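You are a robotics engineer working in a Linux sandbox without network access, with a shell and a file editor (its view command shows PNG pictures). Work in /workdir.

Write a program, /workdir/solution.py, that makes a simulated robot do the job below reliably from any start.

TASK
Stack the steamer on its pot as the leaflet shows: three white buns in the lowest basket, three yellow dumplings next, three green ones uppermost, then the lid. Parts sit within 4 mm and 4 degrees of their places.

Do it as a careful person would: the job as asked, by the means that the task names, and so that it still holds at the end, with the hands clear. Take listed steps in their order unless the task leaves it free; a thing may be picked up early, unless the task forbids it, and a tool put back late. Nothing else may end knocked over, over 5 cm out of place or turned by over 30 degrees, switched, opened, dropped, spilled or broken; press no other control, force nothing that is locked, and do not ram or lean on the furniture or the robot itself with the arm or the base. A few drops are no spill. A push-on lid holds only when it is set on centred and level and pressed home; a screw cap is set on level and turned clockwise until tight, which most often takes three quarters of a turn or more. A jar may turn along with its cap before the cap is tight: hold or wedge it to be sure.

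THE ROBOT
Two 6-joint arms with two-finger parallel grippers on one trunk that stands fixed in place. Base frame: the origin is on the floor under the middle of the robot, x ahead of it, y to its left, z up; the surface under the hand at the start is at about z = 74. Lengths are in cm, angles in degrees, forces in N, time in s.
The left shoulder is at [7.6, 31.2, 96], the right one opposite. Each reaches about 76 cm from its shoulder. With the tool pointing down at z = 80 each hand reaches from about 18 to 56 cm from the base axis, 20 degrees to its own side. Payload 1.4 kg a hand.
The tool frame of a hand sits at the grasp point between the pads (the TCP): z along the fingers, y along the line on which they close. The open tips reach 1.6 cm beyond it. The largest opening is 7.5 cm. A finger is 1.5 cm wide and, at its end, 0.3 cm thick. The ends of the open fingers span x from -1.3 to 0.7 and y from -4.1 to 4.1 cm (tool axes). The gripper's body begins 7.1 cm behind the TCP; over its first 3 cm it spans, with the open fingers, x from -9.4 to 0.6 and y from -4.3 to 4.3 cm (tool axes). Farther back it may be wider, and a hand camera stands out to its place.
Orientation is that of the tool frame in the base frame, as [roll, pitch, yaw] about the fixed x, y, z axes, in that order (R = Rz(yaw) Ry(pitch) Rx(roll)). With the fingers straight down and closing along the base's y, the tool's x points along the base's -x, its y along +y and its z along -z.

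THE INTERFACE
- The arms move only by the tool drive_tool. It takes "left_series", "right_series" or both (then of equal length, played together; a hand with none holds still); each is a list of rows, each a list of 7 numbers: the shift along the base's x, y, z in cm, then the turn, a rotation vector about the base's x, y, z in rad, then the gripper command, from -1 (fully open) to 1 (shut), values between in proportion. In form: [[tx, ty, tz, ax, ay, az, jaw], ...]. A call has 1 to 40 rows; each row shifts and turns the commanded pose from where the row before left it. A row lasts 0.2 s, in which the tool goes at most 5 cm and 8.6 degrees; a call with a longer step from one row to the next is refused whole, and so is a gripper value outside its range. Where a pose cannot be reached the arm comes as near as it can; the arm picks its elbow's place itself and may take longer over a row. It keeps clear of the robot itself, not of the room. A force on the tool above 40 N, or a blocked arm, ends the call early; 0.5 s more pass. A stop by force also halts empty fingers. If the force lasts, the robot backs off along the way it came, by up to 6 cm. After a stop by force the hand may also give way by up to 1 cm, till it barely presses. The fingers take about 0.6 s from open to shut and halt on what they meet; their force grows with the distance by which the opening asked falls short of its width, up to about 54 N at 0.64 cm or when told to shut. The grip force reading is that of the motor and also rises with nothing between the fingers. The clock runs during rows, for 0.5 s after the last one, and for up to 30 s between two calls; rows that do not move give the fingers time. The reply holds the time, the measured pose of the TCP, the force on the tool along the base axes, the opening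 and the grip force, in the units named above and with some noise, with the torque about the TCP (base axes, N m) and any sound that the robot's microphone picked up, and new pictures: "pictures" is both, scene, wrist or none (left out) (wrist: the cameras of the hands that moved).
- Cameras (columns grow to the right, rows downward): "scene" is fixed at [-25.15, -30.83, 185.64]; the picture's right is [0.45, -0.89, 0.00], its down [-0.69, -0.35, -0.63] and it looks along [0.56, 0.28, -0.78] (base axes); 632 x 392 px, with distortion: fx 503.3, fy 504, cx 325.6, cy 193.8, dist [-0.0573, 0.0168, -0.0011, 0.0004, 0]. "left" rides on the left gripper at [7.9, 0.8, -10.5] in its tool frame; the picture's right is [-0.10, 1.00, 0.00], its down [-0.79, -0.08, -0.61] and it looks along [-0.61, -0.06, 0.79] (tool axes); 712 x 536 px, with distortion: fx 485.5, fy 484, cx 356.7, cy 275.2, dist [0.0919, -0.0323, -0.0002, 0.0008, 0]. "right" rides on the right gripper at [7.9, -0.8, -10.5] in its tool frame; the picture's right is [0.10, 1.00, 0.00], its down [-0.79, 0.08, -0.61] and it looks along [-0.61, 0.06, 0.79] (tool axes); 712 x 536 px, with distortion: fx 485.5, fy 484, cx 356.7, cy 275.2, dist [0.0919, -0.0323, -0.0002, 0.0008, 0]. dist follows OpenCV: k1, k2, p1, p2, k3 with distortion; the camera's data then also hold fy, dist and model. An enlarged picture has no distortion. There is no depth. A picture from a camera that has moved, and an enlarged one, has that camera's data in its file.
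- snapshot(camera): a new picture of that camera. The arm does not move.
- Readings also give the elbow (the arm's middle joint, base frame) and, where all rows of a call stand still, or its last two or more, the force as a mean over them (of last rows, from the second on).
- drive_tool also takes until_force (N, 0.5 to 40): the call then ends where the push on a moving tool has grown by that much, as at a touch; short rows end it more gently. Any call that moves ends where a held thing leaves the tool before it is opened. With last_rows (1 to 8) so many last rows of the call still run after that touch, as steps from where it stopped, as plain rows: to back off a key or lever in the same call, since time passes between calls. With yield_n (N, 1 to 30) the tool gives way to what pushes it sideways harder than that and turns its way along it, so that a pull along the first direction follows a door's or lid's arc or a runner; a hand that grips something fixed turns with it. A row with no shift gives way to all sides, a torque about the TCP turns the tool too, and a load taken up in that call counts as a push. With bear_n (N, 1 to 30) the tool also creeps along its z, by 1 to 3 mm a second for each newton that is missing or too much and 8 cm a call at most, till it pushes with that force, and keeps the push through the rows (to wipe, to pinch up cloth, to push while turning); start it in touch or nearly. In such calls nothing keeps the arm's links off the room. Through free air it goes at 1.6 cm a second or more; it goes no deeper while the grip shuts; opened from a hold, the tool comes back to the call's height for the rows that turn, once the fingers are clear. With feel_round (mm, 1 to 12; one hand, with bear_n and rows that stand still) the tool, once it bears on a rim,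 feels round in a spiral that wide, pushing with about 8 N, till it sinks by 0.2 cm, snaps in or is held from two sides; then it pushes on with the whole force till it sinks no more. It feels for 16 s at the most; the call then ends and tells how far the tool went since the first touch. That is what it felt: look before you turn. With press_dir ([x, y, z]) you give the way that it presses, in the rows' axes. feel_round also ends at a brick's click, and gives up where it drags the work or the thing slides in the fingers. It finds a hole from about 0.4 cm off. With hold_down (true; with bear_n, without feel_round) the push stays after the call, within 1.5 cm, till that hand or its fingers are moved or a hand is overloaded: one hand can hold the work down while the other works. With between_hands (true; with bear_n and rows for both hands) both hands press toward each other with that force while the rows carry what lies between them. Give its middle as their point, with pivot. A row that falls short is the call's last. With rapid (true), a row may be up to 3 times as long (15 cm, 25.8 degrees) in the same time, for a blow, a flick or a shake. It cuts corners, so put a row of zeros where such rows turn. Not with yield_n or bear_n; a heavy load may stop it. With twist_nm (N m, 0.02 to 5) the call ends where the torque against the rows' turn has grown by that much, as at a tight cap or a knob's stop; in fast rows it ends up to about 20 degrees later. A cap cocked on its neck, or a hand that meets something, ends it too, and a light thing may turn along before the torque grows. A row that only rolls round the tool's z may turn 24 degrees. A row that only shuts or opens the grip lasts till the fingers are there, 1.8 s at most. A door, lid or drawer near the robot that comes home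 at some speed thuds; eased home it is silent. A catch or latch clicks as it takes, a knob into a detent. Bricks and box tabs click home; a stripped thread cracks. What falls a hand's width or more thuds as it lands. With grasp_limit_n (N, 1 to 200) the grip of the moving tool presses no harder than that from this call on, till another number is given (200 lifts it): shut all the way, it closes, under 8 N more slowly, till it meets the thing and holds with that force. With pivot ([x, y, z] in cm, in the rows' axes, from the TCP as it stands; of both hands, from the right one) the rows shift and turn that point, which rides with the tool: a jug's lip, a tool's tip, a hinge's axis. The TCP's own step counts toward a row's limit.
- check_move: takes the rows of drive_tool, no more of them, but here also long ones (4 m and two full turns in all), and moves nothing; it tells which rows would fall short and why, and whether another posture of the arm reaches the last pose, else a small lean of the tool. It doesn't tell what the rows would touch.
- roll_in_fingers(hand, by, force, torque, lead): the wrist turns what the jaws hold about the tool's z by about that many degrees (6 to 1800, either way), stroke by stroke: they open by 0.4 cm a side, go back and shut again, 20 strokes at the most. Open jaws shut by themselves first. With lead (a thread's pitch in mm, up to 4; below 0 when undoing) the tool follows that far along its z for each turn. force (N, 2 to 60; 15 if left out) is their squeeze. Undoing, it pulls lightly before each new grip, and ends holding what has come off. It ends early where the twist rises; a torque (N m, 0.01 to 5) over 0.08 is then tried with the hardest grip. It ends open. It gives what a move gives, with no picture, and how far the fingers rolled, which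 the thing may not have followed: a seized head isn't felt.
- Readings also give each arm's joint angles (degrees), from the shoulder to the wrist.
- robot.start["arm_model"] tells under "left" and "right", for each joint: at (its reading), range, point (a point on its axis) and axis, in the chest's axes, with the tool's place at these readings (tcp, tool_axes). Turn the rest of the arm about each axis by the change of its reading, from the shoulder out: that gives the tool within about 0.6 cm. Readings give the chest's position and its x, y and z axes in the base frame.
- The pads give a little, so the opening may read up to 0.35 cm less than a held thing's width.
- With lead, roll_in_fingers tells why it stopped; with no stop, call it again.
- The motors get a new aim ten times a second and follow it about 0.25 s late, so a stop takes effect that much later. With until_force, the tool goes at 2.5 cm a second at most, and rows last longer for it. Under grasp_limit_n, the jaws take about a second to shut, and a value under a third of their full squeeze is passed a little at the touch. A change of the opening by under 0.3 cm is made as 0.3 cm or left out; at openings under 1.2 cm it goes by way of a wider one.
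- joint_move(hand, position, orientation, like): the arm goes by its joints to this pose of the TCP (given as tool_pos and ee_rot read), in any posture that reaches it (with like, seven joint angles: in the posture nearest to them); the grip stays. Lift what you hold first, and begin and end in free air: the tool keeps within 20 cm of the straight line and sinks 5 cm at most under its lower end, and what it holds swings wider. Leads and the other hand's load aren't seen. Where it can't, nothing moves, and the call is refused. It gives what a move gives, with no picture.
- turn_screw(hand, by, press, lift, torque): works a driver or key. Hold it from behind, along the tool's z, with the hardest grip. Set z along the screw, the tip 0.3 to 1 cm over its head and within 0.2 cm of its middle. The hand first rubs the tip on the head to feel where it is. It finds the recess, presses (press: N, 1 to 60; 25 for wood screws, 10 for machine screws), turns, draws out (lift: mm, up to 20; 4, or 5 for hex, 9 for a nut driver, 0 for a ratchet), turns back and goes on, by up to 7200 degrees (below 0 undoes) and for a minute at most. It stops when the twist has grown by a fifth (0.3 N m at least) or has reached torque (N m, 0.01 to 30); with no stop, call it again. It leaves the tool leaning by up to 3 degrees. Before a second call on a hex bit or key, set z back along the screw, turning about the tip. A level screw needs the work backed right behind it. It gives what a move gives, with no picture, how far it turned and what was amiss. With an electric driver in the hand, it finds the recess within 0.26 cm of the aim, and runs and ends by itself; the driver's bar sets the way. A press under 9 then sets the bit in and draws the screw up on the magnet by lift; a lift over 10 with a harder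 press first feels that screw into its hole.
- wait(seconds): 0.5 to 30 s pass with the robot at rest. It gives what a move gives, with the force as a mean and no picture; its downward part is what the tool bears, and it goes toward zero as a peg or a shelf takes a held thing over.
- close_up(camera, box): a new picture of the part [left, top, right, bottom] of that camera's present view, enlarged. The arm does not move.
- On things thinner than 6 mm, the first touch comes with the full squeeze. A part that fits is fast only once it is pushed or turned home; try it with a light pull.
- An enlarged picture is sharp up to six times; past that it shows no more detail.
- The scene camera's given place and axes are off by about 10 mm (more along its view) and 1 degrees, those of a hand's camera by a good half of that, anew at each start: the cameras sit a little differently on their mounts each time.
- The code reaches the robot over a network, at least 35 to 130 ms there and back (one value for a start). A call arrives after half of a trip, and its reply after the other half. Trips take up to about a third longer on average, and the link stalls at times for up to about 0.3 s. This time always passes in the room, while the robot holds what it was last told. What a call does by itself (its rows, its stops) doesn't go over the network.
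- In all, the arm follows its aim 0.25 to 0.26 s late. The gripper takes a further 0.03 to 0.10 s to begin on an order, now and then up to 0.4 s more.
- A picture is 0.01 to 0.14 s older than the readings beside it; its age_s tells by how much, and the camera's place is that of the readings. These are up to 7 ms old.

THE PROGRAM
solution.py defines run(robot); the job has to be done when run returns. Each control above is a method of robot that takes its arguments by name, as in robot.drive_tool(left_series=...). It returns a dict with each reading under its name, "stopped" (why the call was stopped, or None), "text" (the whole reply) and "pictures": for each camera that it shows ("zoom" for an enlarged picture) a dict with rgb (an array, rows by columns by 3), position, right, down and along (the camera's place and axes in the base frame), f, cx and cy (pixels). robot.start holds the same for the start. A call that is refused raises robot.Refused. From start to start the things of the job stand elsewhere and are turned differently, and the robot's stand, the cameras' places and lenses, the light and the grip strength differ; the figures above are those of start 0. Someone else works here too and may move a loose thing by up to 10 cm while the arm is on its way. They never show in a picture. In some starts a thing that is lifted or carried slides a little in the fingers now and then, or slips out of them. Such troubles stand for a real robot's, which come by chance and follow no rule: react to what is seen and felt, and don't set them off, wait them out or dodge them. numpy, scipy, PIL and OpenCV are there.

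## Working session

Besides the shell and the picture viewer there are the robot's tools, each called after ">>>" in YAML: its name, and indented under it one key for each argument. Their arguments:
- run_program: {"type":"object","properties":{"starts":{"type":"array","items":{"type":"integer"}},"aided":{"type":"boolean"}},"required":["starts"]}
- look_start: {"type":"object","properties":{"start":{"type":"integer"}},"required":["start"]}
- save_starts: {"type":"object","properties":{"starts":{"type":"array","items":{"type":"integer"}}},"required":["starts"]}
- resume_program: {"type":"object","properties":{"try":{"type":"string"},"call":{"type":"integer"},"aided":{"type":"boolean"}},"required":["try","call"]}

Start 0 reads:
clock: 0.0
left_tool_pos: [24.62, 48.4, 96.37]
left_ee_rot: [179.9, -1.1, -179.2]
left_wrist_force: [-0.2, -0.4, -0.4]
left_torque: [-0.01, 0.02, 0.0]
left_gripper_width: 7.5
left_grip_force: 0.1
left_joint angles: [-38.3, 5.9, 0.0, 102.3, 72.7, 90.8, -37.5]
left_elbow: [9.69, 32.91, 122.3]
right_tool_pos: [32.11, -8.82, 96.67]
right_ee_rot: [179.9, 0.3, -179.0]
right_wrist_force: [0.7, 0.4, -1.1]
right_torque: [0.03, 0.01, 0.01]
right_gripper_width: 7.5
right_grip_force: 0.1
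right_joint angles: [34.9, 21.9, 0.0, 81.4, 76.5, 90.1, 33.9]
right_elbow: [15.73, -23.2, 120.49]
chest position: [-0.0, 0.0, 95.99]
chest axes: [[1.0, 0.0, 0.0], [0.0, 1.0, 0.0], [0.0, 0.0, 1.0]]
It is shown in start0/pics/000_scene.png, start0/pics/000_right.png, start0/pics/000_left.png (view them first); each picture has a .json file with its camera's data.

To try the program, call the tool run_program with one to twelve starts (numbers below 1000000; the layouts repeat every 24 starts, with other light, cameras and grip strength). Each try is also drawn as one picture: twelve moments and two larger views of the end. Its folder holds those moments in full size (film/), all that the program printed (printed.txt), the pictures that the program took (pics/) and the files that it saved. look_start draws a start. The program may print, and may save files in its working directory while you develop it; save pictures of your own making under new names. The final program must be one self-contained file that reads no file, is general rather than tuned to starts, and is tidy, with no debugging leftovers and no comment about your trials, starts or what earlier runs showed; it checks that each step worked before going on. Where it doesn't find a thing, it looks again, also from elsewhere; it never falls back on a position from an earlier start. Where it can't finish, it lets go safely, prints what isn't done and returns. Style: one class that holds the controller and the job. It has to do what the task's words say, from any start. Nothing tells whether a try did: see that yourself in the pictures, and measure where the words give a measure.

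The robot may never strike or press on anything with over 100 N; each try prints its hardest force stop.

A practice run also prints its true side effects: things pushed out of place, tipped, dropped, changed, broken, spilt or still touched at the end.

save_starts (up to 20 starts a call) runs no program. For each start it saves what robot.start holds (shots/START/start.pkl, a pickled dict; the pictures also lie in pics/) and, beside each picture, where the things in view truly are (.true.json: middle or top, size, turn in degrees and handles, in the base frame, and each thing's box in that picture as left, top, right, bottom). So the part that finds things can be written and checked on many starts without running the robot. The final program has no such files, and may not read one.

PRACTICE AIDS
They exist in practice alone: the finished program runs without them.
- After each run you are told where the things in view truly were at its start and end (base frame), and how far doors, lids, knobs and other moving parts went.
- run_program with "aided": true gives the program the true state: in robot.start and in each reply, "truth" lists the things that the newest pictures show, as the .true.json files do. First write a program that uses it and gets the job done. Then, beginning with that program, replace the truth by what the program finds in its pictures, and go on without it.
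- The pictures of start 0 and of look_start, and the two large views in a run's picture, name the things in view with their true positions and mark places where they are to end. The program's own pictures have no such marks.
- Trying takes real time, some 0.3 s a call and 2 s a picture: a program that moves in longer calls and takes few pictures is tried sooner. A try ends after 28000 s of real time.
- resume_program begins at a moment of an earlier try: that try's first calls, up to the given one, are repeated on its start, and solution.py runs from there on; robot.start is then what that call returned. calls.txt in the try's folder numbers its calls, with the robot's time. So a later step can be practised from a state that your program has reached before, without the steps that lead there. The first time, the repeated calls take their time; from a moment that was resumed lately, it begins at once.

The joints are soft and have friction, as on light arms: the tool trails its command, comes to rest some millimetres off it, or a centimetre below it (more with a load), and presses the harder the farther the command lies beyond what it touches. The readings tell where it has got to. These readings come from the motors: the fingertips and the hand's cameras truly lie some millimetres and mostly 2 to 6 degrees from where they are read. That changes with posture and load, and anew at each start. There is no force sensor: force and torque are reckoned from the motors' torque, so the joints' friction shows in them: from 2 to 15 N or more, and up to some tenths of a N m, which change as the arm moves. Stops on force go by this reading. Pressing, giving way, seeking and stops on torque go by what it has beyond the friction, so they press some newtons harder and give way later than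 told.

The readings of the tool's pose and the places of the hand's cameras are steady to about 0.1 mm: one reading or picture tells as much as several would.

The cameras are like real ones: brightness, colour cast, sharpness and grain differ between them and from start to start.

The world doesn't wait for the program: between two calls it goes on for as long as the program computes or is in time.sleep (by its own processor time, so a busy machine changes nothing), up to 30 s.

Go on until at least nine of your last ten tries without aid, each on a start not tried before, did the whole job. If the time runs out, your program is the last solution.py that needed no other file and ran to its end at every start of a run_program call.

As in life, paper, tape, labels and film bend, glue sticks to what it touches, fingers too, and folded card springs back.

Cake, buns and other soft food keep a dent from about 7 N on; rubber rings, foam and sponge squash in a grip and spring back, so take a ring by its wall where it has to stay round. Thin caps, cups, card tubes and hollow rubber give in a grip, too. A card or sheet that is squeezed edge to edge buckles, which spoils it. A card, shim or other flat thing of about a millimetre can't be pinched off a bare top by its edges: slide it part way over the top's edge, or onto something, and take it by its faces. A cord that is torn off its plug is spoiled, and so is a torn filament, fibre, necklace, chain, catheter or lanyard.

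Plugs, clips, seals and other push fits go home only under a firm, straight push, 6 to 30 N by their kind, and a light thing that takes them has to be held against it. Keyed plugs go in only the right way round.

```bash
cd /workdir; ls -laR . | head -50; cat start0/pics/*.json; nproc; python3 -V; python3 -c "import cv2, numpy, scipy; print(cv2.__version__, numpy.__version__, scipy.__version__)"
```

```text
.:
total 16
drwxr-xr-x  4 agent agent 4096 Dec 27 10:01 .
drwxr-xr-x 22 root  root  4096 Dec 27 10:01 ..
drwxr-xr-x  2 agent agent 4096 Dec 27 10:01 pics
drwxr-xr-x  3 agent agent 4096 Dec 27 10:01 start0

./pics:
total 8
drwxr-xr-x 2 agent agent 4096 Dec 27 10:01 .
drwxr-xr-x 4 agent agent 4096 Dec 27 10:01 ..

./start0:
total 12
drwxr-xr-x 3 agent agent 4096 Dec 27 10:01 .
drwxr-xr-x 4 agent agent 4096 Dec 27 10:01 ..
drwxr-xr-x 2 agent agent 4096 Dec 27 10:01 pics

./start0/pics:
total 1208
drwxr-xr-x 2 agent agent   4096 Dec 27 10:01 .
drwxr-xr-x 3 agent agent   4096 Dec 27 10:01 ..
-rw-r--r-- 1 agent agent    276 Jan  1  1970 000_left.json
-rw-r--r-- 1 agent agent 414251 Jan  1  1970 000_left.png
-rw-r--r-- 1 agent agent    272 Jan  1  1970 000_right.json
-rw-r--r-- 1 agent agent 483991 Jan  1  1970 000_right.png
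-rw-r--r-- 1 agent agent    277 Jan  1  1970 000_scene.json
-rw-r--r-- 1 agent agent 307455 Jan  1  1970 000_scene.png
{"position": [17.05, 49.0, 106.96], "right": [0.0841, 0.9965, -0.0012], "down": [0.8001, -0.0668, 0.5962], "along": [0.5939, -0.0512, -0.8029], "f": 485.5, "cx": 356.7, "cy": 275.2, "fy": 484.0, "dist": [0.0919, -0.0323, -0.0002, 0.0008, 0], "model": "radial", "age_s": 0.023}{"position": [24.14, -9.81, 107.1], "right": [-0.1141, 0.9935, 0.0006], "down": [0.7829, 0.0896, 0.6157], "along": [0.6117, 0.0708, -0.788], "f": 485.5, "cx": 356.7, "cy": 275.2, "fy": 484.0, "dist": [0.0919, -0.0323, -0.0002, 0.0008, 0], "model": "radial", "age_s": 0.03}{"position": [-25.15, -30.83, 185.64], "right": [0.4508, -0.8926, 0.0], "down": [-0.6941, -0.3505, -0.6288], "along": [0.5613, 0.2834, -0.7775], "f": 503.3, "cx": 325.6, "cy": 193.8, "fy": 504.0, "dist": [-0.0573, 0.0168, -0.0011, 0.0004, 0], "model": "radial", "age_s": 0.049}2
Python 3.13.15
4.12.0 2.3.5 1.16.1
```

View /workdir/start0/pics/000_scene.png

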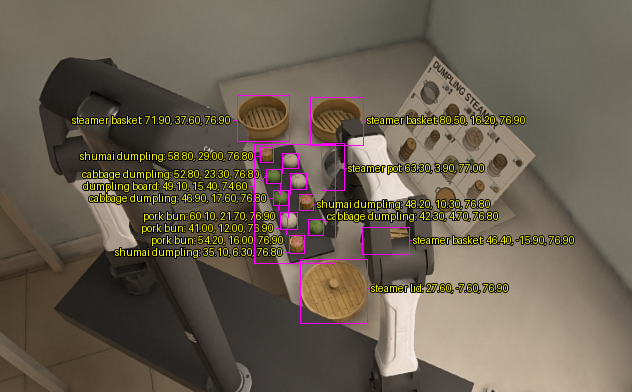

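View /workdir/start0/pics/000_right.png

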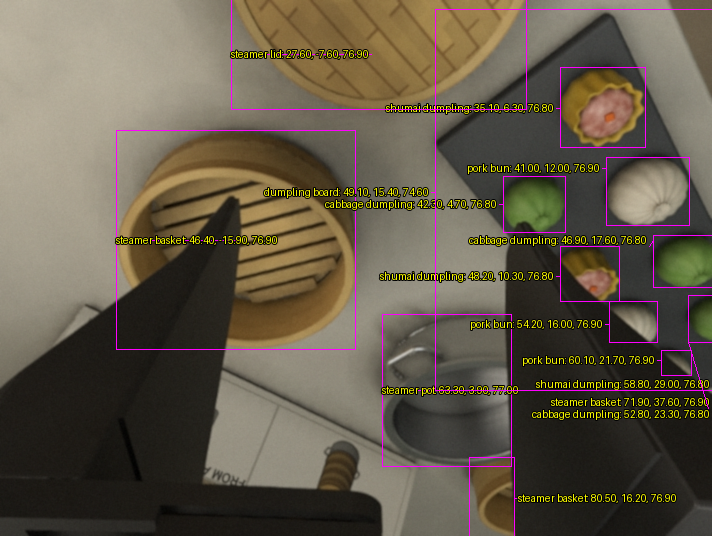

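View /workdir/start0/pics/000_left.png

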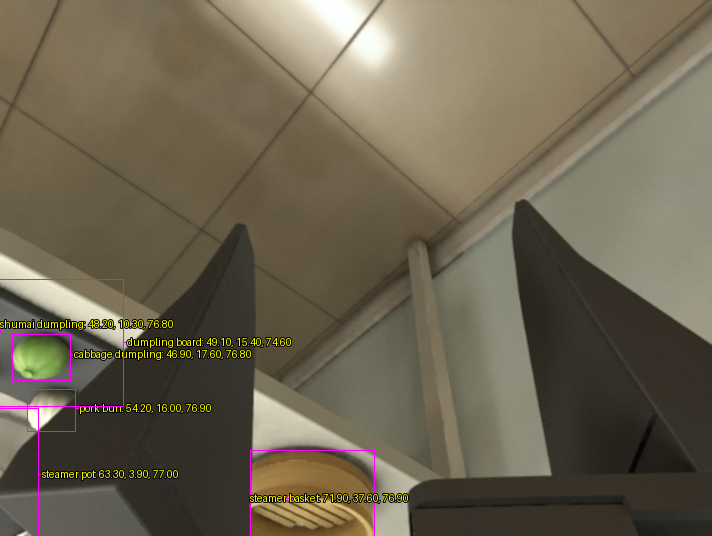

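>>> save_starts:
  starts: [0,1,2,3,4,5,6,7,8,9,10,11]

```text
shots/0: start.pkl, pics/000_scene.true.json, pics/000_right.true.json, pics/000_left.true.json
shots/1: start.pkl, pics/000_scene.true.json, pics/000_right.true.json, pics/000_left.true.json
shots/2: start.pkl, pics/000_scene.true.json, pics/000_right.true.json, pics/000_left.true.json
shots/3: start.pkl, pics/000_scene.true.json, pics/000_right.true.json, pics/000_left.true.json
shots/4: start.pkl, pics/000_scene.true.json, pics/000_right.true.json, pics/000_left.true.json
shots/5: start.pkl, pics/000_scene.true.json, pics/000_right.true.json, pics/000_left.true.json
shots/6: start.pkl, pics/000_scene.true.json, pics/000_right.true.json, pics/000_left.true.json
shots/7: start.pkl, pics/000_scene.true.json, pics/000_right.true.json, pics/000_left.true.json
shots/8: start.pkl, pics/000_scene.true.json, pics/000_right.true.json, pics/000_left.true.json
shots/9: start.pkl, pics/000_scene.true.json, pics/000_right.true.json, pics/000_left.true.json
shots/10: start.pkl, pics/000_scene.true.json, pics/000_right.true.json, pics/000_left.true.json
shots/11: start.pkl, pics/000_scene.true.json, pics/000_right.true.json, pics/000_left.true.json
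```

```bash
cd /workdir; ls -R shots/0; cat shots/0/pics/000_scene.true.json; python3 -c "
import pickle
d=pickle.load(open('shots/0/start.pkl','rb'))
for k,v in d.items():
    if k=='pictures':
        for c,p in v.items(): print(c,{a:(b if a!='rgb' else b.shape) for a,b in p.items()})
    else: print(k,':',v)
"
```

```text
shots/0:
pics
start.pkl

shots/0/pics:
000_left.json
000_left.png
000_left.true.json
000_right.json
000_right.png
000_right.true.json
000_scene.json
000_scene.png
000_scene.true.json
{"time_s": 0.0, "things": [{"name": "steamer pot", "centre": [63.3, 3.9, 77.0], "size": [21.3, 16.6, 6.0], "yaw": -135.0, "tilt": 0, "foot_top_z": [74.0, 80.0], "box": [321, 143, 344, 190]}, {"name": "steamer basket", "centre": [71.9, 37.6, 76.9], "size": [15.8, 15.8, 5.8], "yaw": -135.0, "tilt": 0, "foot_top_z": [74.0, 79.8], "box": [237, 95, 289, 141]}, {"name": "pork bun", "centre": [60.1, 21.7, 76.9], "size": [4.6, 4.6, 3.4], "yaw": -96.0, "tilt": 0, "foot_top_z": [75.2, 78.6], "box": [282, 153, 298, 168]}, {"name": "pork bun", "centre": [41.0, 12.0, 76.9], "size": [4.6, 4.6, 3.4], "yaw": 104.0, "tilt": 0, "foot_top_z": [75.2, 78.6], "box": [280, 212, 297, 229]}, {"name": "pork bun", "centre": [54.2, 16.0, 76.9], "size": [4.6, 4.6, 3.4], "yaw": -16.0, "tilt": 0, "foot_top_z": [75.2, 78.6], "box": [290, 173, 306, 189]}, {"name": "steamer basket", "centre": [80.5, 16.2, 76.9], "size": [15.8, 15.8, 5.8], "yaw": -124.0, "tilt": 0, "foot_top_z": [74.0, 79.8], "box": [310, 97, 363, 145]}, {"name": "shumai dumpling", "centre": [35.1, 6.3, 76.8], "size": [3.7, 3.6, 3.2], "yaw": -176.0, "tilt": 0, "foot_top_z": [75.2, 78.4], "box": [289, 235, 304, 253]}, {"name": "shumai dumpling", "centre": [58.8, 29.0, 76.8], "size": [3.7, 3.6, 3.2], "yaw": -136.0, "tilt": 0, "foot_top_z":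 [75.2, 78.4], "box": [260, 147, 273, 162]}, {"name": "shumai dumpling", "centre": [48.2, 10.3, 76.8], "size": [3.7, 3.6, 3.2], "yaw": 64.0, "tilt": 0, "foot_top_z": [75.2, 78.4], "box": [299, 194, 313, 210]}, {"name": "steamer basket", "centre": [46.4, -15.9, 76.9], "size": [15.8, 15.8, 5.8], "yaw": -70.0, "tilt": 0, "foot_top_z": [74.0, 79.8], "box": [362, 227, 409, 254]}, {"name": "cabbage dumpling", "centre": [52.8, 23.3, 76.8], "size": [4.0, 4.0, 3.2], "yaw": -56.0, "tilt": 0, "foot_top_z": [75.2, 78.4], "box": [266, 169, 281, 183]}, {"name": "cabbage dumpling", "centre": [42.3, 4.7, 76.8], "size": [4.0, 4.0, 3.2], "yaw": 144.0, "tilt": 0, "foot_top_z": [75.2, 78.4], "box": [308, 219, 323, 235]}, {"name": "cabbage dumpling", "centre": [46.9, 17.6, 76.8], "size": [4.0, 4.0, 3.2], "yaw": 24.0, "tilt": 0, "foot_top_z": [75.2, 78.4], "box": [273, 190, 288, 205]}, {"name": "steamer lid", "centre": [27.6, -7.6, 76.9], "size": [15.8, 15.8, 5.9], "yaw": -133.0, "tilt": 0, "foot_top_z": [74.0, 79.9], "box": [300, 259, 367, 323]}, {"name": "dumpling board", "centre": [49.1, 15.4, 74.6], "size": [40.0, 12.0, 1.2], "yaw": -136.0, "tilt": 0, "foot_top_z": [74.0, 75.2], "box": [254, 144, 335, 263]}]}stopped : None
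text : clock: 0.0
left_tool_pos: [24.62, 48.4, 96.37]
left_ee_rot: [179.9, -1.1, -179.2]
left_wrist_force: [-0.2, -0.4, -0.4]
left_torque: [-0.01, 0.02, 0.0]
left_gripper_width: 7.5
left_grip_force: 0.1
left_joint angles: [-38.3, 5.9, 0.0, 102.3, 72.7, 90.8, -37.5]
left_elbow: [9.69, 32.91, 122.3]
right_tool_pos: [32.11, -8.82, 96.67]
right_ee_rot: [179.9, 0.3, -179.0]
right_wrist_force: [0.7, 0.4, -1.1]
right_torque: [0.03, 0.01, 0.01]
right_gripper_width: 7.5
right_grip_force: 0.1
right_joint angles: [34.9, 21.9, 0.0, 81.4, 76.5, 90.1, 33.9]
right_elbow: [15.73, -23.2, 120.49]
chest position: [-0.0, 0.0, 95.99]
chest axes: [[1.0, 0.0, 0.0], [0.0, 1.0, 0.0], [0.0, 0.0, 1.0]]
clock : 0.0
left_tool_pos : [24.62, 48.4, 96.37]
left_ee_rot : [179.9, -1.1, -179.2]
left_wrist_force : [-0.2, -0.4, -0.4]
left_torque : [-0.01, 0.02, 0.0]
left_gripper_width : 7.5
left_grip_force : 0.1
left_joint angles : [-38.3, 5.9, 0.0, 102.3, 72.7, 90.8, -37.5]
left_elbow : [9.69, 32.91, 122.3]
right_tool_pos : [32.11, -8.82, 96.67]
right_ee_rot : [179.9, 0.3, -179.0]
right_wrist_force : [0.7, 0.4, -1.1]
right_torque : [0.03, 0.01, 0.01]
right_gripper_width : 7.5
right_grip_force : 0.1
right_joint angles : [34.9, 21.9, 0.0, 81.4, 76.5, 90.1, 33.9]
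right_elbow : [15.73, -23.2, 120.49]
chest position : [-0.0, 0.0, 95.99]
chest axes : [[1.0, 0.0, 0.0], [0.0, 1.0, 0.0], [0.0, 0.0, 1.0]]
scene {'position': array([-25.15, -30.83, 185.64]), 'right': array([ 0.4508, -0.8926,  0.    ]), 'down': array([-0.6941, -0.3505, -0.6288]), 'along': array([ 0.5613,  0.2834, -0.7775]), 'f': 503.3, 'cx': 325.6, 'cy': 193.8, 'fy': 504.0, 'dist': array([-0.0573,  0.0168, -0.0011,  0.0004,  0.    ]), 'model': 'radial', 'age_s': 0.049, 'rgb': (392, 632, 3)}
right {'position': array([ 24.14,  -9.81, 107.1 ]), 'right': array([-1.141e-01,  9.935e-01,  6.000e-04]), 'down': array([0.7829, 0.0896, 0.6157]), 'along': array([ 0.6117,  0.0708, -0.788 ]), 'f': 485.5, 'cx': 356.7, 'cy': 275.2, 'fy': 484.0, 'dist': array([ 0.0919, -0.0323, -0.0002,  0.0008,  0.    ]), 'model': 'radial', 'age_s': 0.03, 'rgb': (536, 712, 3)}
left {'position': array([ 17.05,  49.  , 106.96]), 'right': array([ 0.0841,  0.9965, -0.0012]), 'down': array([ 0.8001, -0.0668,  0.5962]), 'along': array([ 0.5939, -0.0512, -0.8029]), 'f': 485.5, 'cx': 356.7, 'cy': 275.2, 'fy': 484.0, 'dist': array([ 0.0919, -0.0323, -0.0002,  0.0008,  0.    ]), 'model': 'radial', 'age_s': 0.023, 'rgb': (536, 712, 3)}
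arm_model : {'left': {'at': [-38.3, 5.87, 0.0, 102.3, 72.68, 90.76, -37.5], 'range': [[-148.0, 173.0], [-88.0, 118.0], [0.0, 0.0], [2.0, 175.0], [-88.0, 88.0], [2.0, 178.0], [-118.0, 118.0]], 'point': [[6.0, 30.0, -4.09], [7.57, 31.24, 0.0], [7.57, 31.24, 0.0], [9.69, 32.91, 26.26], [29.43, 48.5, 24.32], [32.44, 50.88, 16.86], [29.27, 48.44, 13.39]], 'axis': [[0.0, 0.0, -1.0], [-0.6198, 0.7848, 0.0], [0.0, 0.0, 0.0], [-0.6198, 0.7848, 0.0], [-0.6198, 0.7848, 0.0], [0.7847, 0.6197, -0.0149], [0.0199, -0.0011, 0.9998]], 'slides': [False, False, False, False, False, False, False], 'tcp': [24.61, 48.39, 0.38], 'tool_axes': [[-0.9997, -0.0139, 0.0198], [-0.0139, 0.9999, 0.0014], [-0.0199, 0.0011, -0.9998]]}, 'right': {'at': [34.93, 21.89, 0.0, 81.38, 76.46, 90.08, 33.91], 'range': [[-148.0, 173.0], [-88.0, 118.0], [0.0, 0.0], [2.0, 175.0], [-88.0, 88.0], [2.0, 178.0], [-118.0, 118.0]], 'point': [[6.0, -30.0, -4.09], [7.64, -28.85, 0.0], [7.64, -28.85, 0.0], [15.71, -23.22, 24.5], [36.39, -8.78, 24.71], [39.66, -6.5, 17.33], [36.44, -8.75, 13.78]], 'axis': [[0.0, 0.0, 1.0], [-0.5725, 0.8199, 0.0], [0.0, 0.0, 0.0], [-0.5725, 0.8199, 0.0], [-0.5725, 0.8199, 0.0], [-0.8199, -0.5725, -0.0048], [0.0047, 0.0015, -1.0]], 'slides': [False, False, False, False, False, False, False], 'tcp': [32.1, -8.81, 0.66], 'tool_axes': [[-0.9998, -0.0177, -0.0048], [-0.0177, 0.9998, 0.0014], [0.0047, 0.0015, -1.0]]}}
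```

>>> save_starts:
  starts: [12,13,14,15,16,17,18,19,20,21,22,23]

```text
shots/12: start.pkl, pics/000_scene.true.json, pics/000_right.true.json, pics/000_left.true.json
shots/13: start.pkl, pics/000_scene.true.json, pics/000_right.true.json, pics/000_left.true.json
shots/14: start.pkl, pics/000_scene.true.json, pics/000_right.true.json, pics/000_left.true.json
shots/15: start.pkl, pics/000_scene.true.json, pics/000_right.true.json, pics/000_left.true.json
shots/16: start.pkl, pics/000_scene.true.json, pics/000_right.true.json, pics/000_left.true.json
shots/17: start.pkl, pics/000_scene.true.json, pics/000_right.true.json, pics/000_left.true.json
shots/18: start.pkl, pics/000_scene.true.json, pics/000_right.true.json, pics/000_left.true.json
shots/19: start.pkl, pics/000_scene.true.json, pics/000_right.true.json, pics/000_left.true.json
shots/20: start.pkl, pics/000_scene.true.json, pics/000_right.true.json, pics/000_left.true.json
shots/21: start.pkl, pics/000_scene.true.json, pics/000_right.true.json, pics/000_left.true.json
shots/22: start.pkl, pics/000_scene.true.json, pics/000_right.true.json, pics/000_left.true.json
shots/23: start.pkl, pics/000_scene.true.json, pics/000_right.true.json, pics/000_left.true.json
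```

```bash
cd /workdir; mkdir -p dev; cat > dev/mont.py <<'E'
import pickle, numpy as np, cv2, json
for g in range(4):
    ims=[]
    for s in range(g*6,g*6+6):
        d=pickle.load(open(f'shots/{s}/start.pkl','rb'))
        im=d['pictures']['scene']['rgb'].copy()
        cv2.putText(im,str(s),(5,25),0,0.9,(255,255,0),2)
        ims.append(im)
    H=max(i.shape[0] for i in ims);W=max(i.shape[1] for i in ims)
    ims=[cv2.copyMakeBorder(i,0,H-i.shape[0],0,W-i.shape[1],0) for i in ims]
    m=np.vstack([np.hstack(ims[0:2]),np.hstack(ims[2:4]),np.hstack(ims[4:6])])
    cv2.imwrite(f'dev/m{g}.png',m[...,::-1])
for s in range(24):
    d=pickle.load(open(f'shots/{s}/start.pkl','rb'))
    T={}
    for c in ['scene','left','right']:
        for t in json.load(open(f'shots/{s}/pics/000_{c}.true.json'))['things']:
            T[(t['name'],tuple(t['centre']))]=t
    print(s,'L',d['left_tool_pos'],'R',d['right_tool_pos'],'cam',d['pictures']['scene']['position'], d['pictures']['scene']['rgb'].shape, d['pictures']['left']['rgb'].shape, d['pictures']['left']['f'])
    for (n,c),t in sorted(T.items()):
        if 'steamer' in n or 'board' in n: print('    ',n,c,t['size'],t['yaw'])
    print('    ',len(T), set((t['name'],tuple(t['size'])) for t in T.values() if 'steamer' not in t['name'] and 'board' not in t['name']))
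E
python3 dev/mont.py
```

```text
0 L [24.62, 48.4, 96.37] R [32.11, -8.82, 96.67] cam [-25.15 -30.83 185.64] (392, 632, 3) (536, 712, 3) 485.5
     dumpling board (49.1, 15.4, 74.6) [40.0, 12.0, 1.2] -136.0
     steamer basket (46.4, -15.9, 76.9) [15.8, 15.8, 5.8] -70.0
     steamer basket (71.9, 37.6, 76.9) [15.8, 15.8, 5.8] -135.0
     steamer basket (80.5, 16.2, 76.9) [15.8, 15.8, 5.8] -124.0
     steamer lid (27.6, -7.6, 76.9) [15.8, 15.8, 5.9] -133.0
     steamer pot (63.3, 3.9, 77.0) [21.3, 16.6, 6.0] -135.0
     15 {('pork bun', (4.6, 4.6, 3.4)), ('cabbage dumpling', (4.0, 4.0, 3.2)), ('shumai dumpling', (3.7, 3.6, 3.2))}
1 L [24.23, 48.95, 96.33] R [26.67, -6.54, 96.6] cam [ 32.48  11.75 183.27] (392, 632, 3) (536, 712, 3) 485.5
     dumpling board (50.2, 17.5, 74.6) [40.0, 12.0, 1.2] -138.0
     steamer basket (49.0, -12.2, 76.9) [15.8, 15.8, 5.8] -95.0
     steamer basket (73.8, 38.1, 76.9) [15.8, 15.8, 5.8] -141.0
     steamer basket (80.6, 16.4, 76.9) [15.8, 15.8, 5.8] -136.0
     steamer lid (30.2, -7.6, 76.9) [15.8, 15.8, 5.9] -135.0
     steamer pot (63.3, 3.9, 77.0) [21.3, 16.6, 6.0] -135.0
     16 {('knurled nut', (2.5, 2.4, 1.4)), ('pork bun', (4.6, 4.6, 3.4)), ('cabbage dumpling', (4.0, 4.0, 3.2)), ('shumai dumpling', (3.7, 3.6, 3.2))}
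2 L [24.34, 48.61, 96.44] R [31.19, -11.03, 96.71] cam [-24.47  23.16 141.59] (392, 632, 3) (536, 712, 3) 485.5
     dumpling board (50.6, 17.2, 74.6) [40.0, 12.0, 1.2] -136.0
     steamer basket (47.8, -14.8, 76.9) [15.8, 15.8, 5.8] -96.0
     steamer basket (74.3, 38.6, 76.9) [15.8, 15.8, 5.8] -136.0
     steamer basket (80.1, 15.5, 76.9) [15.8, 15.8, 5.8] -135.0
     steamer lid (29.3, -7.3, 76.9) [15.8, 15.8, 5.9] -129.0
     steamer pot (63.3, 3.9, 77.0) [21.3, 16.6, 6.0] -135.0
     15 {('pork bun', (4.6, 4.6, 3.4)), ('cabbage dumpling', (4.0, 4.0, 3.2)), ('shumai dumpling', (3.7, 3.6, 3.2))}
3 L [36.72, 22.44, 96.63] R [31.79, -9.36, 96.66] cam [ 56.66  68.65 164.39] (392, 632, 3) (536, 712, 3) 485.5
     dumpling board (51.0, 16.2, 74.6) [40.0, 12.0, 1.2] -135.0
     steamer basket (46.4, -16.3, 76.9) [15.8, 15.8, 5.8] -82.0
     steamer basket (75.1, 40.1, 76.9) [15.8, 15.8, 5.8] -137.0
     steamer basket (79.0, 20.0, 76.9) [15.8, 15.8, 5.8] -138.0
     steamer lid (26.2, -9.6, 76.9) [15.8, 15.8, 5.9] -131.0
     steamer pot (63.3, 3.9, 77.0) [21.3, 16.6, 6.0] -135.0
     16 {('knurled nut', (2.5, 2.4, 1.4)), ('pork bun', (4.6, 4.6, 3.4)), ('cabbage dumpling', (4.0, 4.0, 3.2)), ('shumai dumpling', (3.7, 3.6, 3.2))}
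4 L [24.49, 48.33, 96.28] R [31.46, -10.46, 96.69] cam [-26.63  11.44 145.92] (392, 632, 3) (536, 712, 3) 485.5
     dumpling board (48.5, 16.0, 74.6) [40.0, 12.0, 1.2] -134.0
     steamer basket (49.0, -12.2, 76.9) [15.8, 15.8, 5.8] -95.0
     steamer basket (74.6, 38.5, 76.9) [15.8, 15.8, 5.8] -140.0
     steamer basket (80.6, 17.4, 76.9) [15.8, 15.8, 5.8] -122.0
     steamer lid (30.2, -7.6, 76.9) [15.8, 15.8, 5.9] -135.0
     steamer pot (63.3, 3.9, 77.0) [21.3, 16.6, 6.0] -135.0
     15 {('pork bun', (4.6, 4.6, 3.4)), ('cabbage dumpling', (4.0, 4.0, 3.2)), ('shumai dumpling', (3.7, 3.6, 3.2))}
5 L [33.32, 21.12, 96.64] R [31.77, -9.47, 96.67] cam [  4.73 -11.15 165.24] (392, 632, 3) (536, 712, 3) 485.5
     dumpling board (50.0, 15.8, 74.6) [40.0, 12.0, 1.2] -135.0
     steamer basket (47.8, -13.6, 76.9) [15.8, 15.8, 5.8] -71.0
     steamer basket (74.8, 38.0, 76.9) [15.8, 15.8, 5.8] -137.0
     steamer basket (81.3, 19.4, 76.9) [15.8, 15.8, 5.8] -113.0
     steamer lid (26.3, -9.2, 76.9) [15.8, 15.8, 5.9] -135.0
     steamer pot (63.3, 3.9, 77.0) [21.3, 16.6, 6.0] -135.0
     15 {('pork bun', (4.6, 4.6, 3.4)), ('cabbage dumpling', (4.0, 4.0, 3.2)), ('shumai dumpling', (3.7, 3.6, 3.2))}
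6 L [24.25, 48.68, 102.46] R [25.63, -9.31, 100.14] cam [ -2.98 -18.7  157.59] (392, 632, 3) (536, 712, 3) 485.5
     steamer basket (47.6, -13.4, 76.9) [15.8, 15.8, 5.8] -113.0
     steamer basket (75.3, 39.8, 76.9) [15.8, 15.8, 5.8] -130.0
     steamer basket (78.6, 17.2, 76.9) [15.8, 15.8, 5.8] -137.0
     steamer lid (27.7, -9.8, 76.9) [15.8, 15.8, 5.9] -136.0
     steamer pot (63.3, 3.9, 77.0) [21.3, 16.6, 6.0] -135.0
     14 {('pork bun', (4.6, 4.6, 3.4)), ('cabbage dumpling', (4.0, 4.0, 3.2)), ('shumai dumpling', (3.7, 3.6, 3.2))}
7 L [28.52, 17.35, 102.16] R [31.73, -9.65, 96.64] cam [  5.58 -10.96 162.74] (392, 632, 3) (536, 712, 3) 485.5
     dumpling board (51.0, 16.2, 74.6) [40.0, 12.0, 1.2] -135.0
     steamer basket (48.6, -15.0, 76.9) [15.8, 15.8, 5.8] -88.0
     steamer basket (74.2, 38.3, 76.9) [15.8, 15.8, 5.8] -129.0
     steamer basket (79.4, 18.2, 76.9) [15.8, 15.8, 5.8] -115.0
     steamer lid (29.5, -6.3, 76.9) [15.8, 15.8, 5.9] -143.0
     steamer pot (63.3, 3.9, 77.0) [21.3, 16.6, 6.0] -135.0
     15 {('pork bun', (4.6, 4.6, 3.4)), ('cabbage dumpling', (4.0, 4.0, 3.2)), ('shumai dumpling', (3.7, 3.6, 3.2))}
8 L [28.11, 18.52, 102.41] R [31.53, -10.47, 96.67] cam [-125.13  -13.35  209.11] (392, 632, 3) (536, 712, 3) 485.5
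     dumpling board (50.6, 17.1, 74.6) [40.0, 12.0, 1.2] -135.0
     steamer basket (49.1, -13.2, 76.9) [15.8, 15.8, 5.8] -79.0
     steamer basket (74.5, 39.6, 76.9) [15.8, 15.8, 5.8] -135.0
     steamer basket (79.1, 18.8, 76.9) [15.8, 15.8, 5.8] -124.0
     steamer lid (27.9, -8.4, 76.9) [15.8, 15.8, 5.9] -142.0
     steamer pot (63.3, 3.9, 77.0) [21.3, 16.6, 6.0] -135.0
     15 {('pork bun', (4.6, 4.6, 3.4)), ('cabbage dumpling', (4.0, 4.0, 3.2)), ('shumai dumpling', (3.7, 3.6, 3.2))}
9 L [34.01, 20.15, 96.61] R [26.82, -6.06, 96.61] cam [ 51.84  68.25 163.96] (392, 632, 3) (536, 712, 3) 485.5
     dumpling board (49.7, 16.5, 74.6) [40.0, 12.0, 1.2] -136.0
     steamer basket (47.3, -15.7, 76.9) [15.8, 15.8, 5.8] -97.0
     steamer basket (73.0, 36.3, 76.9) [15.8, 15.8, 5.8] -139.0
     steamer basket (79.4, 18.2, 76.9) [15.8, 15.8, 5.8] -115.0
     steamer lid (27.7, -9.3, 76.9) [15.8, 15.8, 5.9] -133.0
     steamer pot (63.3, 3.9, 77.0) [21.3, 16.6, 6.0] -135.0
     15 {('pork bun', (4.6, 4.6, 3.4)), ('cabbage dumpling', (4.0, 4.0, 3.2)), ('shumai dumpling', (3.7, 3.6, 3.2))}
10 L [35.01, 24.43, 96.67] R [31.9, -9.8, 96.68] cam [ 65.6   55.64 209.22] (392, 632, 3) (536, 712, 3) 485.5
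     dumpling board (50.1, 15.9, 74.6) [40.0, 12.0, 1.2] -136.0
     steamer basket (48.9, -13.3, 76.9) [15.8, 15.8, 5.8] -97.0
     steamer basket (74.5, 40.1, 76.9) [15.8, 15.8, 5.8] -136.0
     steamer basket (81.1, 21.7, 76.9) [15.8, 15.8, 5.8] -133.0
     steamer lid (29.1, -7.0, 76.9) [15.8, 15.8, 5.9] -130.0
     steamer pot (63.3, 3.9, 77.0) [21.3, 16.6, 6.0] -135.0
     15 {('pork bun', (4.6, 4.6, 3.4)), ('cabbage dumpling', (4.0, 4.0, 3.2)), ('shumai dumpling', (3.7, 3.6, 3.2))}
11 L [24.5, 48.71, 99.78] R [26.61, -6.87, 96.55] cam [-56.53  16.5  218.99] (392, 632, 3) (536, 712, 3) 485.5
     dumpling board (50.7, 17.8, 74.6) [40.0, 12.0, 1.2] -132.0
     steamer basket (46.5, -15.9, 76.9) [15.8, 15.8, 5.8] -85.0
     steamer basket (74.3, 36.7, 76.9) [15.8, 15.8, 5.8] -135.0
     steamer basket (78.1, 18.5, 76.9) [15.8, 15.8, 5.8] -138.0
     steamer lid (29.4, -6.4, 76.9) [15.8, 15.8, 5.9] -140.0
     steamer pot (63.3, 3.9, 77.0) [21.3, 16.6, 6.0] -135.0
     15 {('pork bun', (4.6, 4.6, 3.4)), ('cabbage dumpling', (4.0, 4.0, 3.2)), ('shumai dumpling', (3.7, 3.6, 3.2))}
12 L [24.07, 48.38, 101.12] R [31.83, -9.2, 96.65] cam [ 37.83  29.09 184.73] (392, 632, 3) (536, 712, 3) 485.5
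     dumpling board (50.2, 17.6, 74.6) [40.0, 12.0, 1.2] -136.0
     steamer basket (48.6, -14.2, 76.9) [15.8, 15.8, 5.8] -90.0
     steamer basket (74.2, 38.4, 76.9) [15.8, 15.8, 5.8] -144.0
     steamer basket (80.5, 16.2, 76.9) [15.8, 15.8, 5.8] -131.0
     steamer lid (29.1, -8.3, 76.9) [15.8, 15.8, 5.9] -136.0
     steamer pot (63.3, 3.9, 77.0) [21.3, 16.6, 6.0] -135.0
     16 {('knurled nut', (2.5, 2.4, 1.4)), ('pork bun', (4.6, 4.6, 3.4)), ('cabbage dumpling', (4.0, 4.0, 3.2)), ('shumai dumpling', (3.7, 3.6, 3.2))}
13 L [33.32, 21.55, 96.61] R [31.31, -11.83, 96.6] cam [ 58.54  48.18 174.93] (392, 632, 3) (536, 712, 3) 485.5
     dumpling board (50.8, 17.7, 74.6) [40.0, 12.0, 1.2] -136.0
     steamer basket (47.9, -15.7, 76.9) [15.8, 15.8, 5.8] -96.0
     steamer basket (74.0, 39.0, 76.9) [15.8, 15.8, 5.8] -132.0
     steamer basket (78.5, 18.2, 76.9) [15.8, 15.8, 5.8] -124.0
     steamer lid (28.0, -8.4, 76.9) [15.8, 15.8, 5.9] -140.0
     steamer pot (63.3, 3.9, 77.0) [21.3, 16.6, 6.0] -135.0
     15 {('pork bun', (4.6, 4.6, 3.4)), ('cabbage dumpling', (4.0, 4.0, 3.2)), ('shumai dumpling', (3.7, 3.6, 3.2))}
14 L [24.47, 48.38, 96.33] R [30.72, -12.76, 96.61] cam [ 50.6   27.62 182.39] (392, 632, 3) (536, 712, 3) 485.5
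     dumpling board (49.8, 17.0, 74.6) [40.0, 12.0, 1.2] -132.0
     steamer basket (47.7, -14.4, 76.9) [15.8, 15.8, 5.8] -88.0
     steamer basket (72.8, 37.9, 76.9) [15.8, 15.8, 5.8] -132.0
     steamer basket (79.1, 17.2, 76.9) [15.8, 15.8, 5.8] -127.0
     steamer lid (30.4, -6.7, 76.9) [15.8, 15.8, 5.9] -139.0
     steamer pot (63.3, 3.9, 77.0) [21.3, 16.6, 6.0] -135.0
     15 {('pork bun', (4.6, 4.6, 3.4)), ('cabbage dumpling', (4.0, 4.0, 3.2)), ('shumai dumpling', (3.7, 3.6, 3.2))}
15 L [24.08, 48.5, 96.27] R [25.56, -8.64, 102.39] cam [ 45.14  72.94 166.96] (392, 632, 3) (536, 712, 3) 485.5
     steamer basket (49.0, -12.2, 76.9) [15.8, 15.8, 5.8] -95.0
     steamer basket (74.1, 38.9, 76.9) [15.8, 15.8, 5.8] -135.0
     steamer basket (79.8, 16.7, 76.9) [15.8, 15.8, 5.8] -130.0
     steamer lid (31.0, -3.2, 76.9) [15.8, 15.8, 5.9] -135.0
     steamer pot (63.3, 3.9, 77.0) [21.3, 16.6, 6.0] -135.0
     14 {('pork bun', (4.6, 4.6, 3.4)), ('cabbage dumpling', (4.0, 4.0, 3.2)), ('shumai dumpling', (3.7, 3.6, 3.2))}
16 L [24.45, 48.32, 96.35] R [31.93, -9.53, 96.67] cam [-25.99  12.86 146.13] (392, 632, 3) (536, 712, 3) 485.5
     dumpling board (48.6, 16.4, 74.6) [40.0, 12.0, 1.2] -134.0
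     steamer basket (47.2, -13.5, 76.9) [15.8, 15.8, 5.8] -73.0
     steamer basket (74.7, 39.1, 76.9) [15.8, 15.8, 5.8] -137.0
     steamer basket (79.4, 18.2, 76.9) [15.8, 15.8, 5.8] -115.0
     steamer lid (27.6, -7.6, 76.9) [15.8, 15.8, 5.9] -133.0
     steamer pot (63.3, 3.9, 77.0) [21.3, 16.6, 6.0] -135.0
     15 {('pork bun', (4.6, 4.6, 3.4)), ('cabbage dumpling', (4.0, 4.0, 3.2)), ('shumai dumpling', (3.7, 3.6, 3.2))}
17 L [24.36, 48.28, 101.68] R [26.75, -6.05, 96.6] cam [-28.85  23.94 143.13] (392, 632, 3) (536, 712, 3) 485.5
     dumpling board (51.0, 16.2, 74.6) [40.0, 12.0, 1.2] -135.0
     steamer basket (49.0, -12.2, 76.9) [15.8, 15.8, 5.8] -95.0
     steamer basket (74.7, 37.0, 76.9) [15.8, 15.8, 5.8] -135.0
     steamer basket (80.5, 18.4, 76.9) [15.8, 15.8, 5.8] -121.0
     steamer lid (27.7, -8.7, 76.9) [15.8, 15.8, 5.9] -130.0
     steamer pot (63.3, 3.9, 77.0) [21.3, 16.6, 6.0] -135.0
     15 {('pork bun', (4.6, 4.6, 3.4)), ('cabbage dumpling', (4.0, 4.0, 3.2)), ('shumai dumpling', (3.7, 3.6, 3.2))}
18 L [24.1, 48.45, 96.4] R [26.53, -6.65, 96.66] cam [ -6.94  27.16 163.14] (392, 632, 3) (536, 712, 3) 485.5
     dumpling board (51.8, 18.3, 74.6) [40.0, 12.0, 1.2] -135.0
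     steamer basket (49.0, -12.2, 76.9) [15.8, 15.8, 5.8] -95.0
     steamer basket (76.7, 40.8, 76.9) [15.8, 15.8, 5.8] -129.0
     steamer basket (81.0, 18.9, 76.9) [15.8, 15.8, 5.8] -114.0
     steamer lid (29.1, -6.8, 76.9) [15.8, 15.8, 5.9] -136.0
     steamer pot (63.3, 3.9, 77.0) [21.3, 16.6, 6.0] -135.0
     15 {('pork bun', (4.6, 4.6, 3.4)), ('cabbage dumpling', (4.0, 4.0, 3.2)), ('shumai dumpling', (3.7, 3.6, 3.2))}
19 L [33.72, 20.66, 96.62] R [25.58, -8.61, 98.77] cam [ 36.13  10.51 179.84] (392, 632, 3) (536, 712, 3) 485.5
     dumpling board (49.7, 16.9, 74.6) [40.0, 12.0, 1.2] -133.0
     steamer basket (47.1, -15.4, 76.9) [15.8, 15.8, 5.8] -80.0
     steamer basket (76.5, 39.5, 76.9) [15.8, 15.8, 5.8] -132.0
     steamer basket (79.4, 18.2, 76.9) [15.8, 15.8, 5.8] -115.0
     steamer lid (29.3, -5.5, 76.9) [15.8, 15.8, 5.9] -138.0
     steamer pot (63.3, 3.9, 77.0) [21.3, 16.6, 6.0] -135.0
     16 {('knurled nut', (2.5, 2.4, 1.4)), ('pork bun', (4.6, 4.6, 3.4)), ('cabbage dumpling', (4.0, 4.0, 3.2)), ('shumai dumpling', (3.7, 3.6, 3.2))}
20 L [35.37, 24.39, 96.6] R [26.52, -7.18, 96.54] cam [ 43.67  23.81 180.84] (392, 632, 3) (536, 712, 3) 485.5
     dumpling board (49.4, 16.2, 74.6) [40.0, 12.0, 1.2] -136.0
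     steamer basket (47.8, -14.7, 76.9) [15.8, 15.8, 5.8] -107.0
     steamer basket (75.8, 40.8, 76.9) [15.8, 15.8, 5.8] -139.0
     steamer basket (80.7, 15.4, 76.9) [15.8, 15.8, 5.8] -138.0
     steamer lid (30.0, -6.6, 76.9) [15.8, 15.8, 5.9] -135.0
     steamer pot (63.3, 3.9, 77.0) [21.3, 16.6, 6.0] -135.0
     16 {('knurled nut', (2.5, 2.4, 1.4)), ('pork bun', (4.6, 4.6, 3.4)), ('cabbage dumpling', (4.0, 4.0, 3.2)), ('shumai dumpling', (3.7, 3.6, 3.2))}
21 L [24.25, 48.44, 99.47] R [31.11, -12.22, 96.61] cam [ 37.58  77.29 156.4 ] (392, 632, 3) (536, 712, 3) 485.5
     dumpling board (51.0, 16.7, 74.6) [40.0, 12.0, 1.2] -135.0
     steamer basket (49.0, -12.2, 76.9) [15.8, 15.8, 5.8] -95.0
     steamer basket (72.7, 38.1, 76.9) [15.8, 15.8, 5.8] -136.0
     steamer basket (79.5, 20.3, 76.9) [15.8, 15.8, 5.8] -137.0
     steamer lid (27.9, -7.6, 76.9) [15.8, 15.8, 5.9] -142.0
     steamer pot (63.3, 3.9, 77.0) [21.3, 16.6, 6.0] -135.0
     16 {('knurled nut', (2.5, 2.4, 1.4)), ('pork bun', (4.6, 4.6, 3.4)), ('cabbage dumpling', (4.0, 4.0, 3.2)), ('shumai dumpling', (3.7, 3.6, 3.2))}
22 L [24.79, 48.12, 96.26] R [26.77, -7.19, 100.25] cam [ 53.77  72.57 167.07] (392, 632, 3) (536, 712, 3) 485.5
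     dumpling board (49.3, 15.5, 74.6) [40.0, 12.0, 1.2] -135.0
     steamer basket (48.8, -15.3, 76.9) [15.8, 15.8, 5.8] -82.0
     steamer basket (74.3, 39.0, 76.9) [15.8, 15.8, 5.8] -129.0
     steamer basket (78.5, 19.1, 76.9) [15.8, 15.8, 5.8] -135.0
     steamer lid (28.5, -6.3, 76.9) [15.8, 15.8, 5.9] -138.0
     steamer pot (63.3, 3.9, 77.0) [21.3, 16.6, 6.0] -135.0
     15 {('pork bun', (4.6, 4.6, 3.4)), ('cabbage dumpling', (4.0, 4.0, 3.2)), ('shumai dumpling', (3.7, 3.6, 3.2))}
23 L [33.92, 20.12, 96.62] R [26.38, -5.52, 96.69] cam [-28.66 -17.2  115.93] (392, 632, 3) (536, 712, 3) 485.5
     dumpling board (50.2, 17.1, 74.6) [40.0, 12.0, 1.2] -136.0
     steamer basket (49.0, -12.2, 76.9) [15.8, 15.8, 5.8] -95.0
     steamer basket (75.6, 41.6, 76.9) [15.8, 15.8, 5.8] -135.0
     steamer basket (79.4, 18.2, 76.9) [15.8, 15.8, 5.8] -115.0
     steamer lid (26.8, -8.9, 76.9) [15.8, 15.8, 5.9] -139.0
     steamer pot (63.3, 3.9, 77.0) [21.3, 16.6, 6.0] -135.0
     15 {('pork bun', (4.6, 4.6, 3.4)), ('cabbage dumpling', (4.0, 4.0, 3.2)), ('shumai dumpling', (3.7, 3.6, 3.2))}
```

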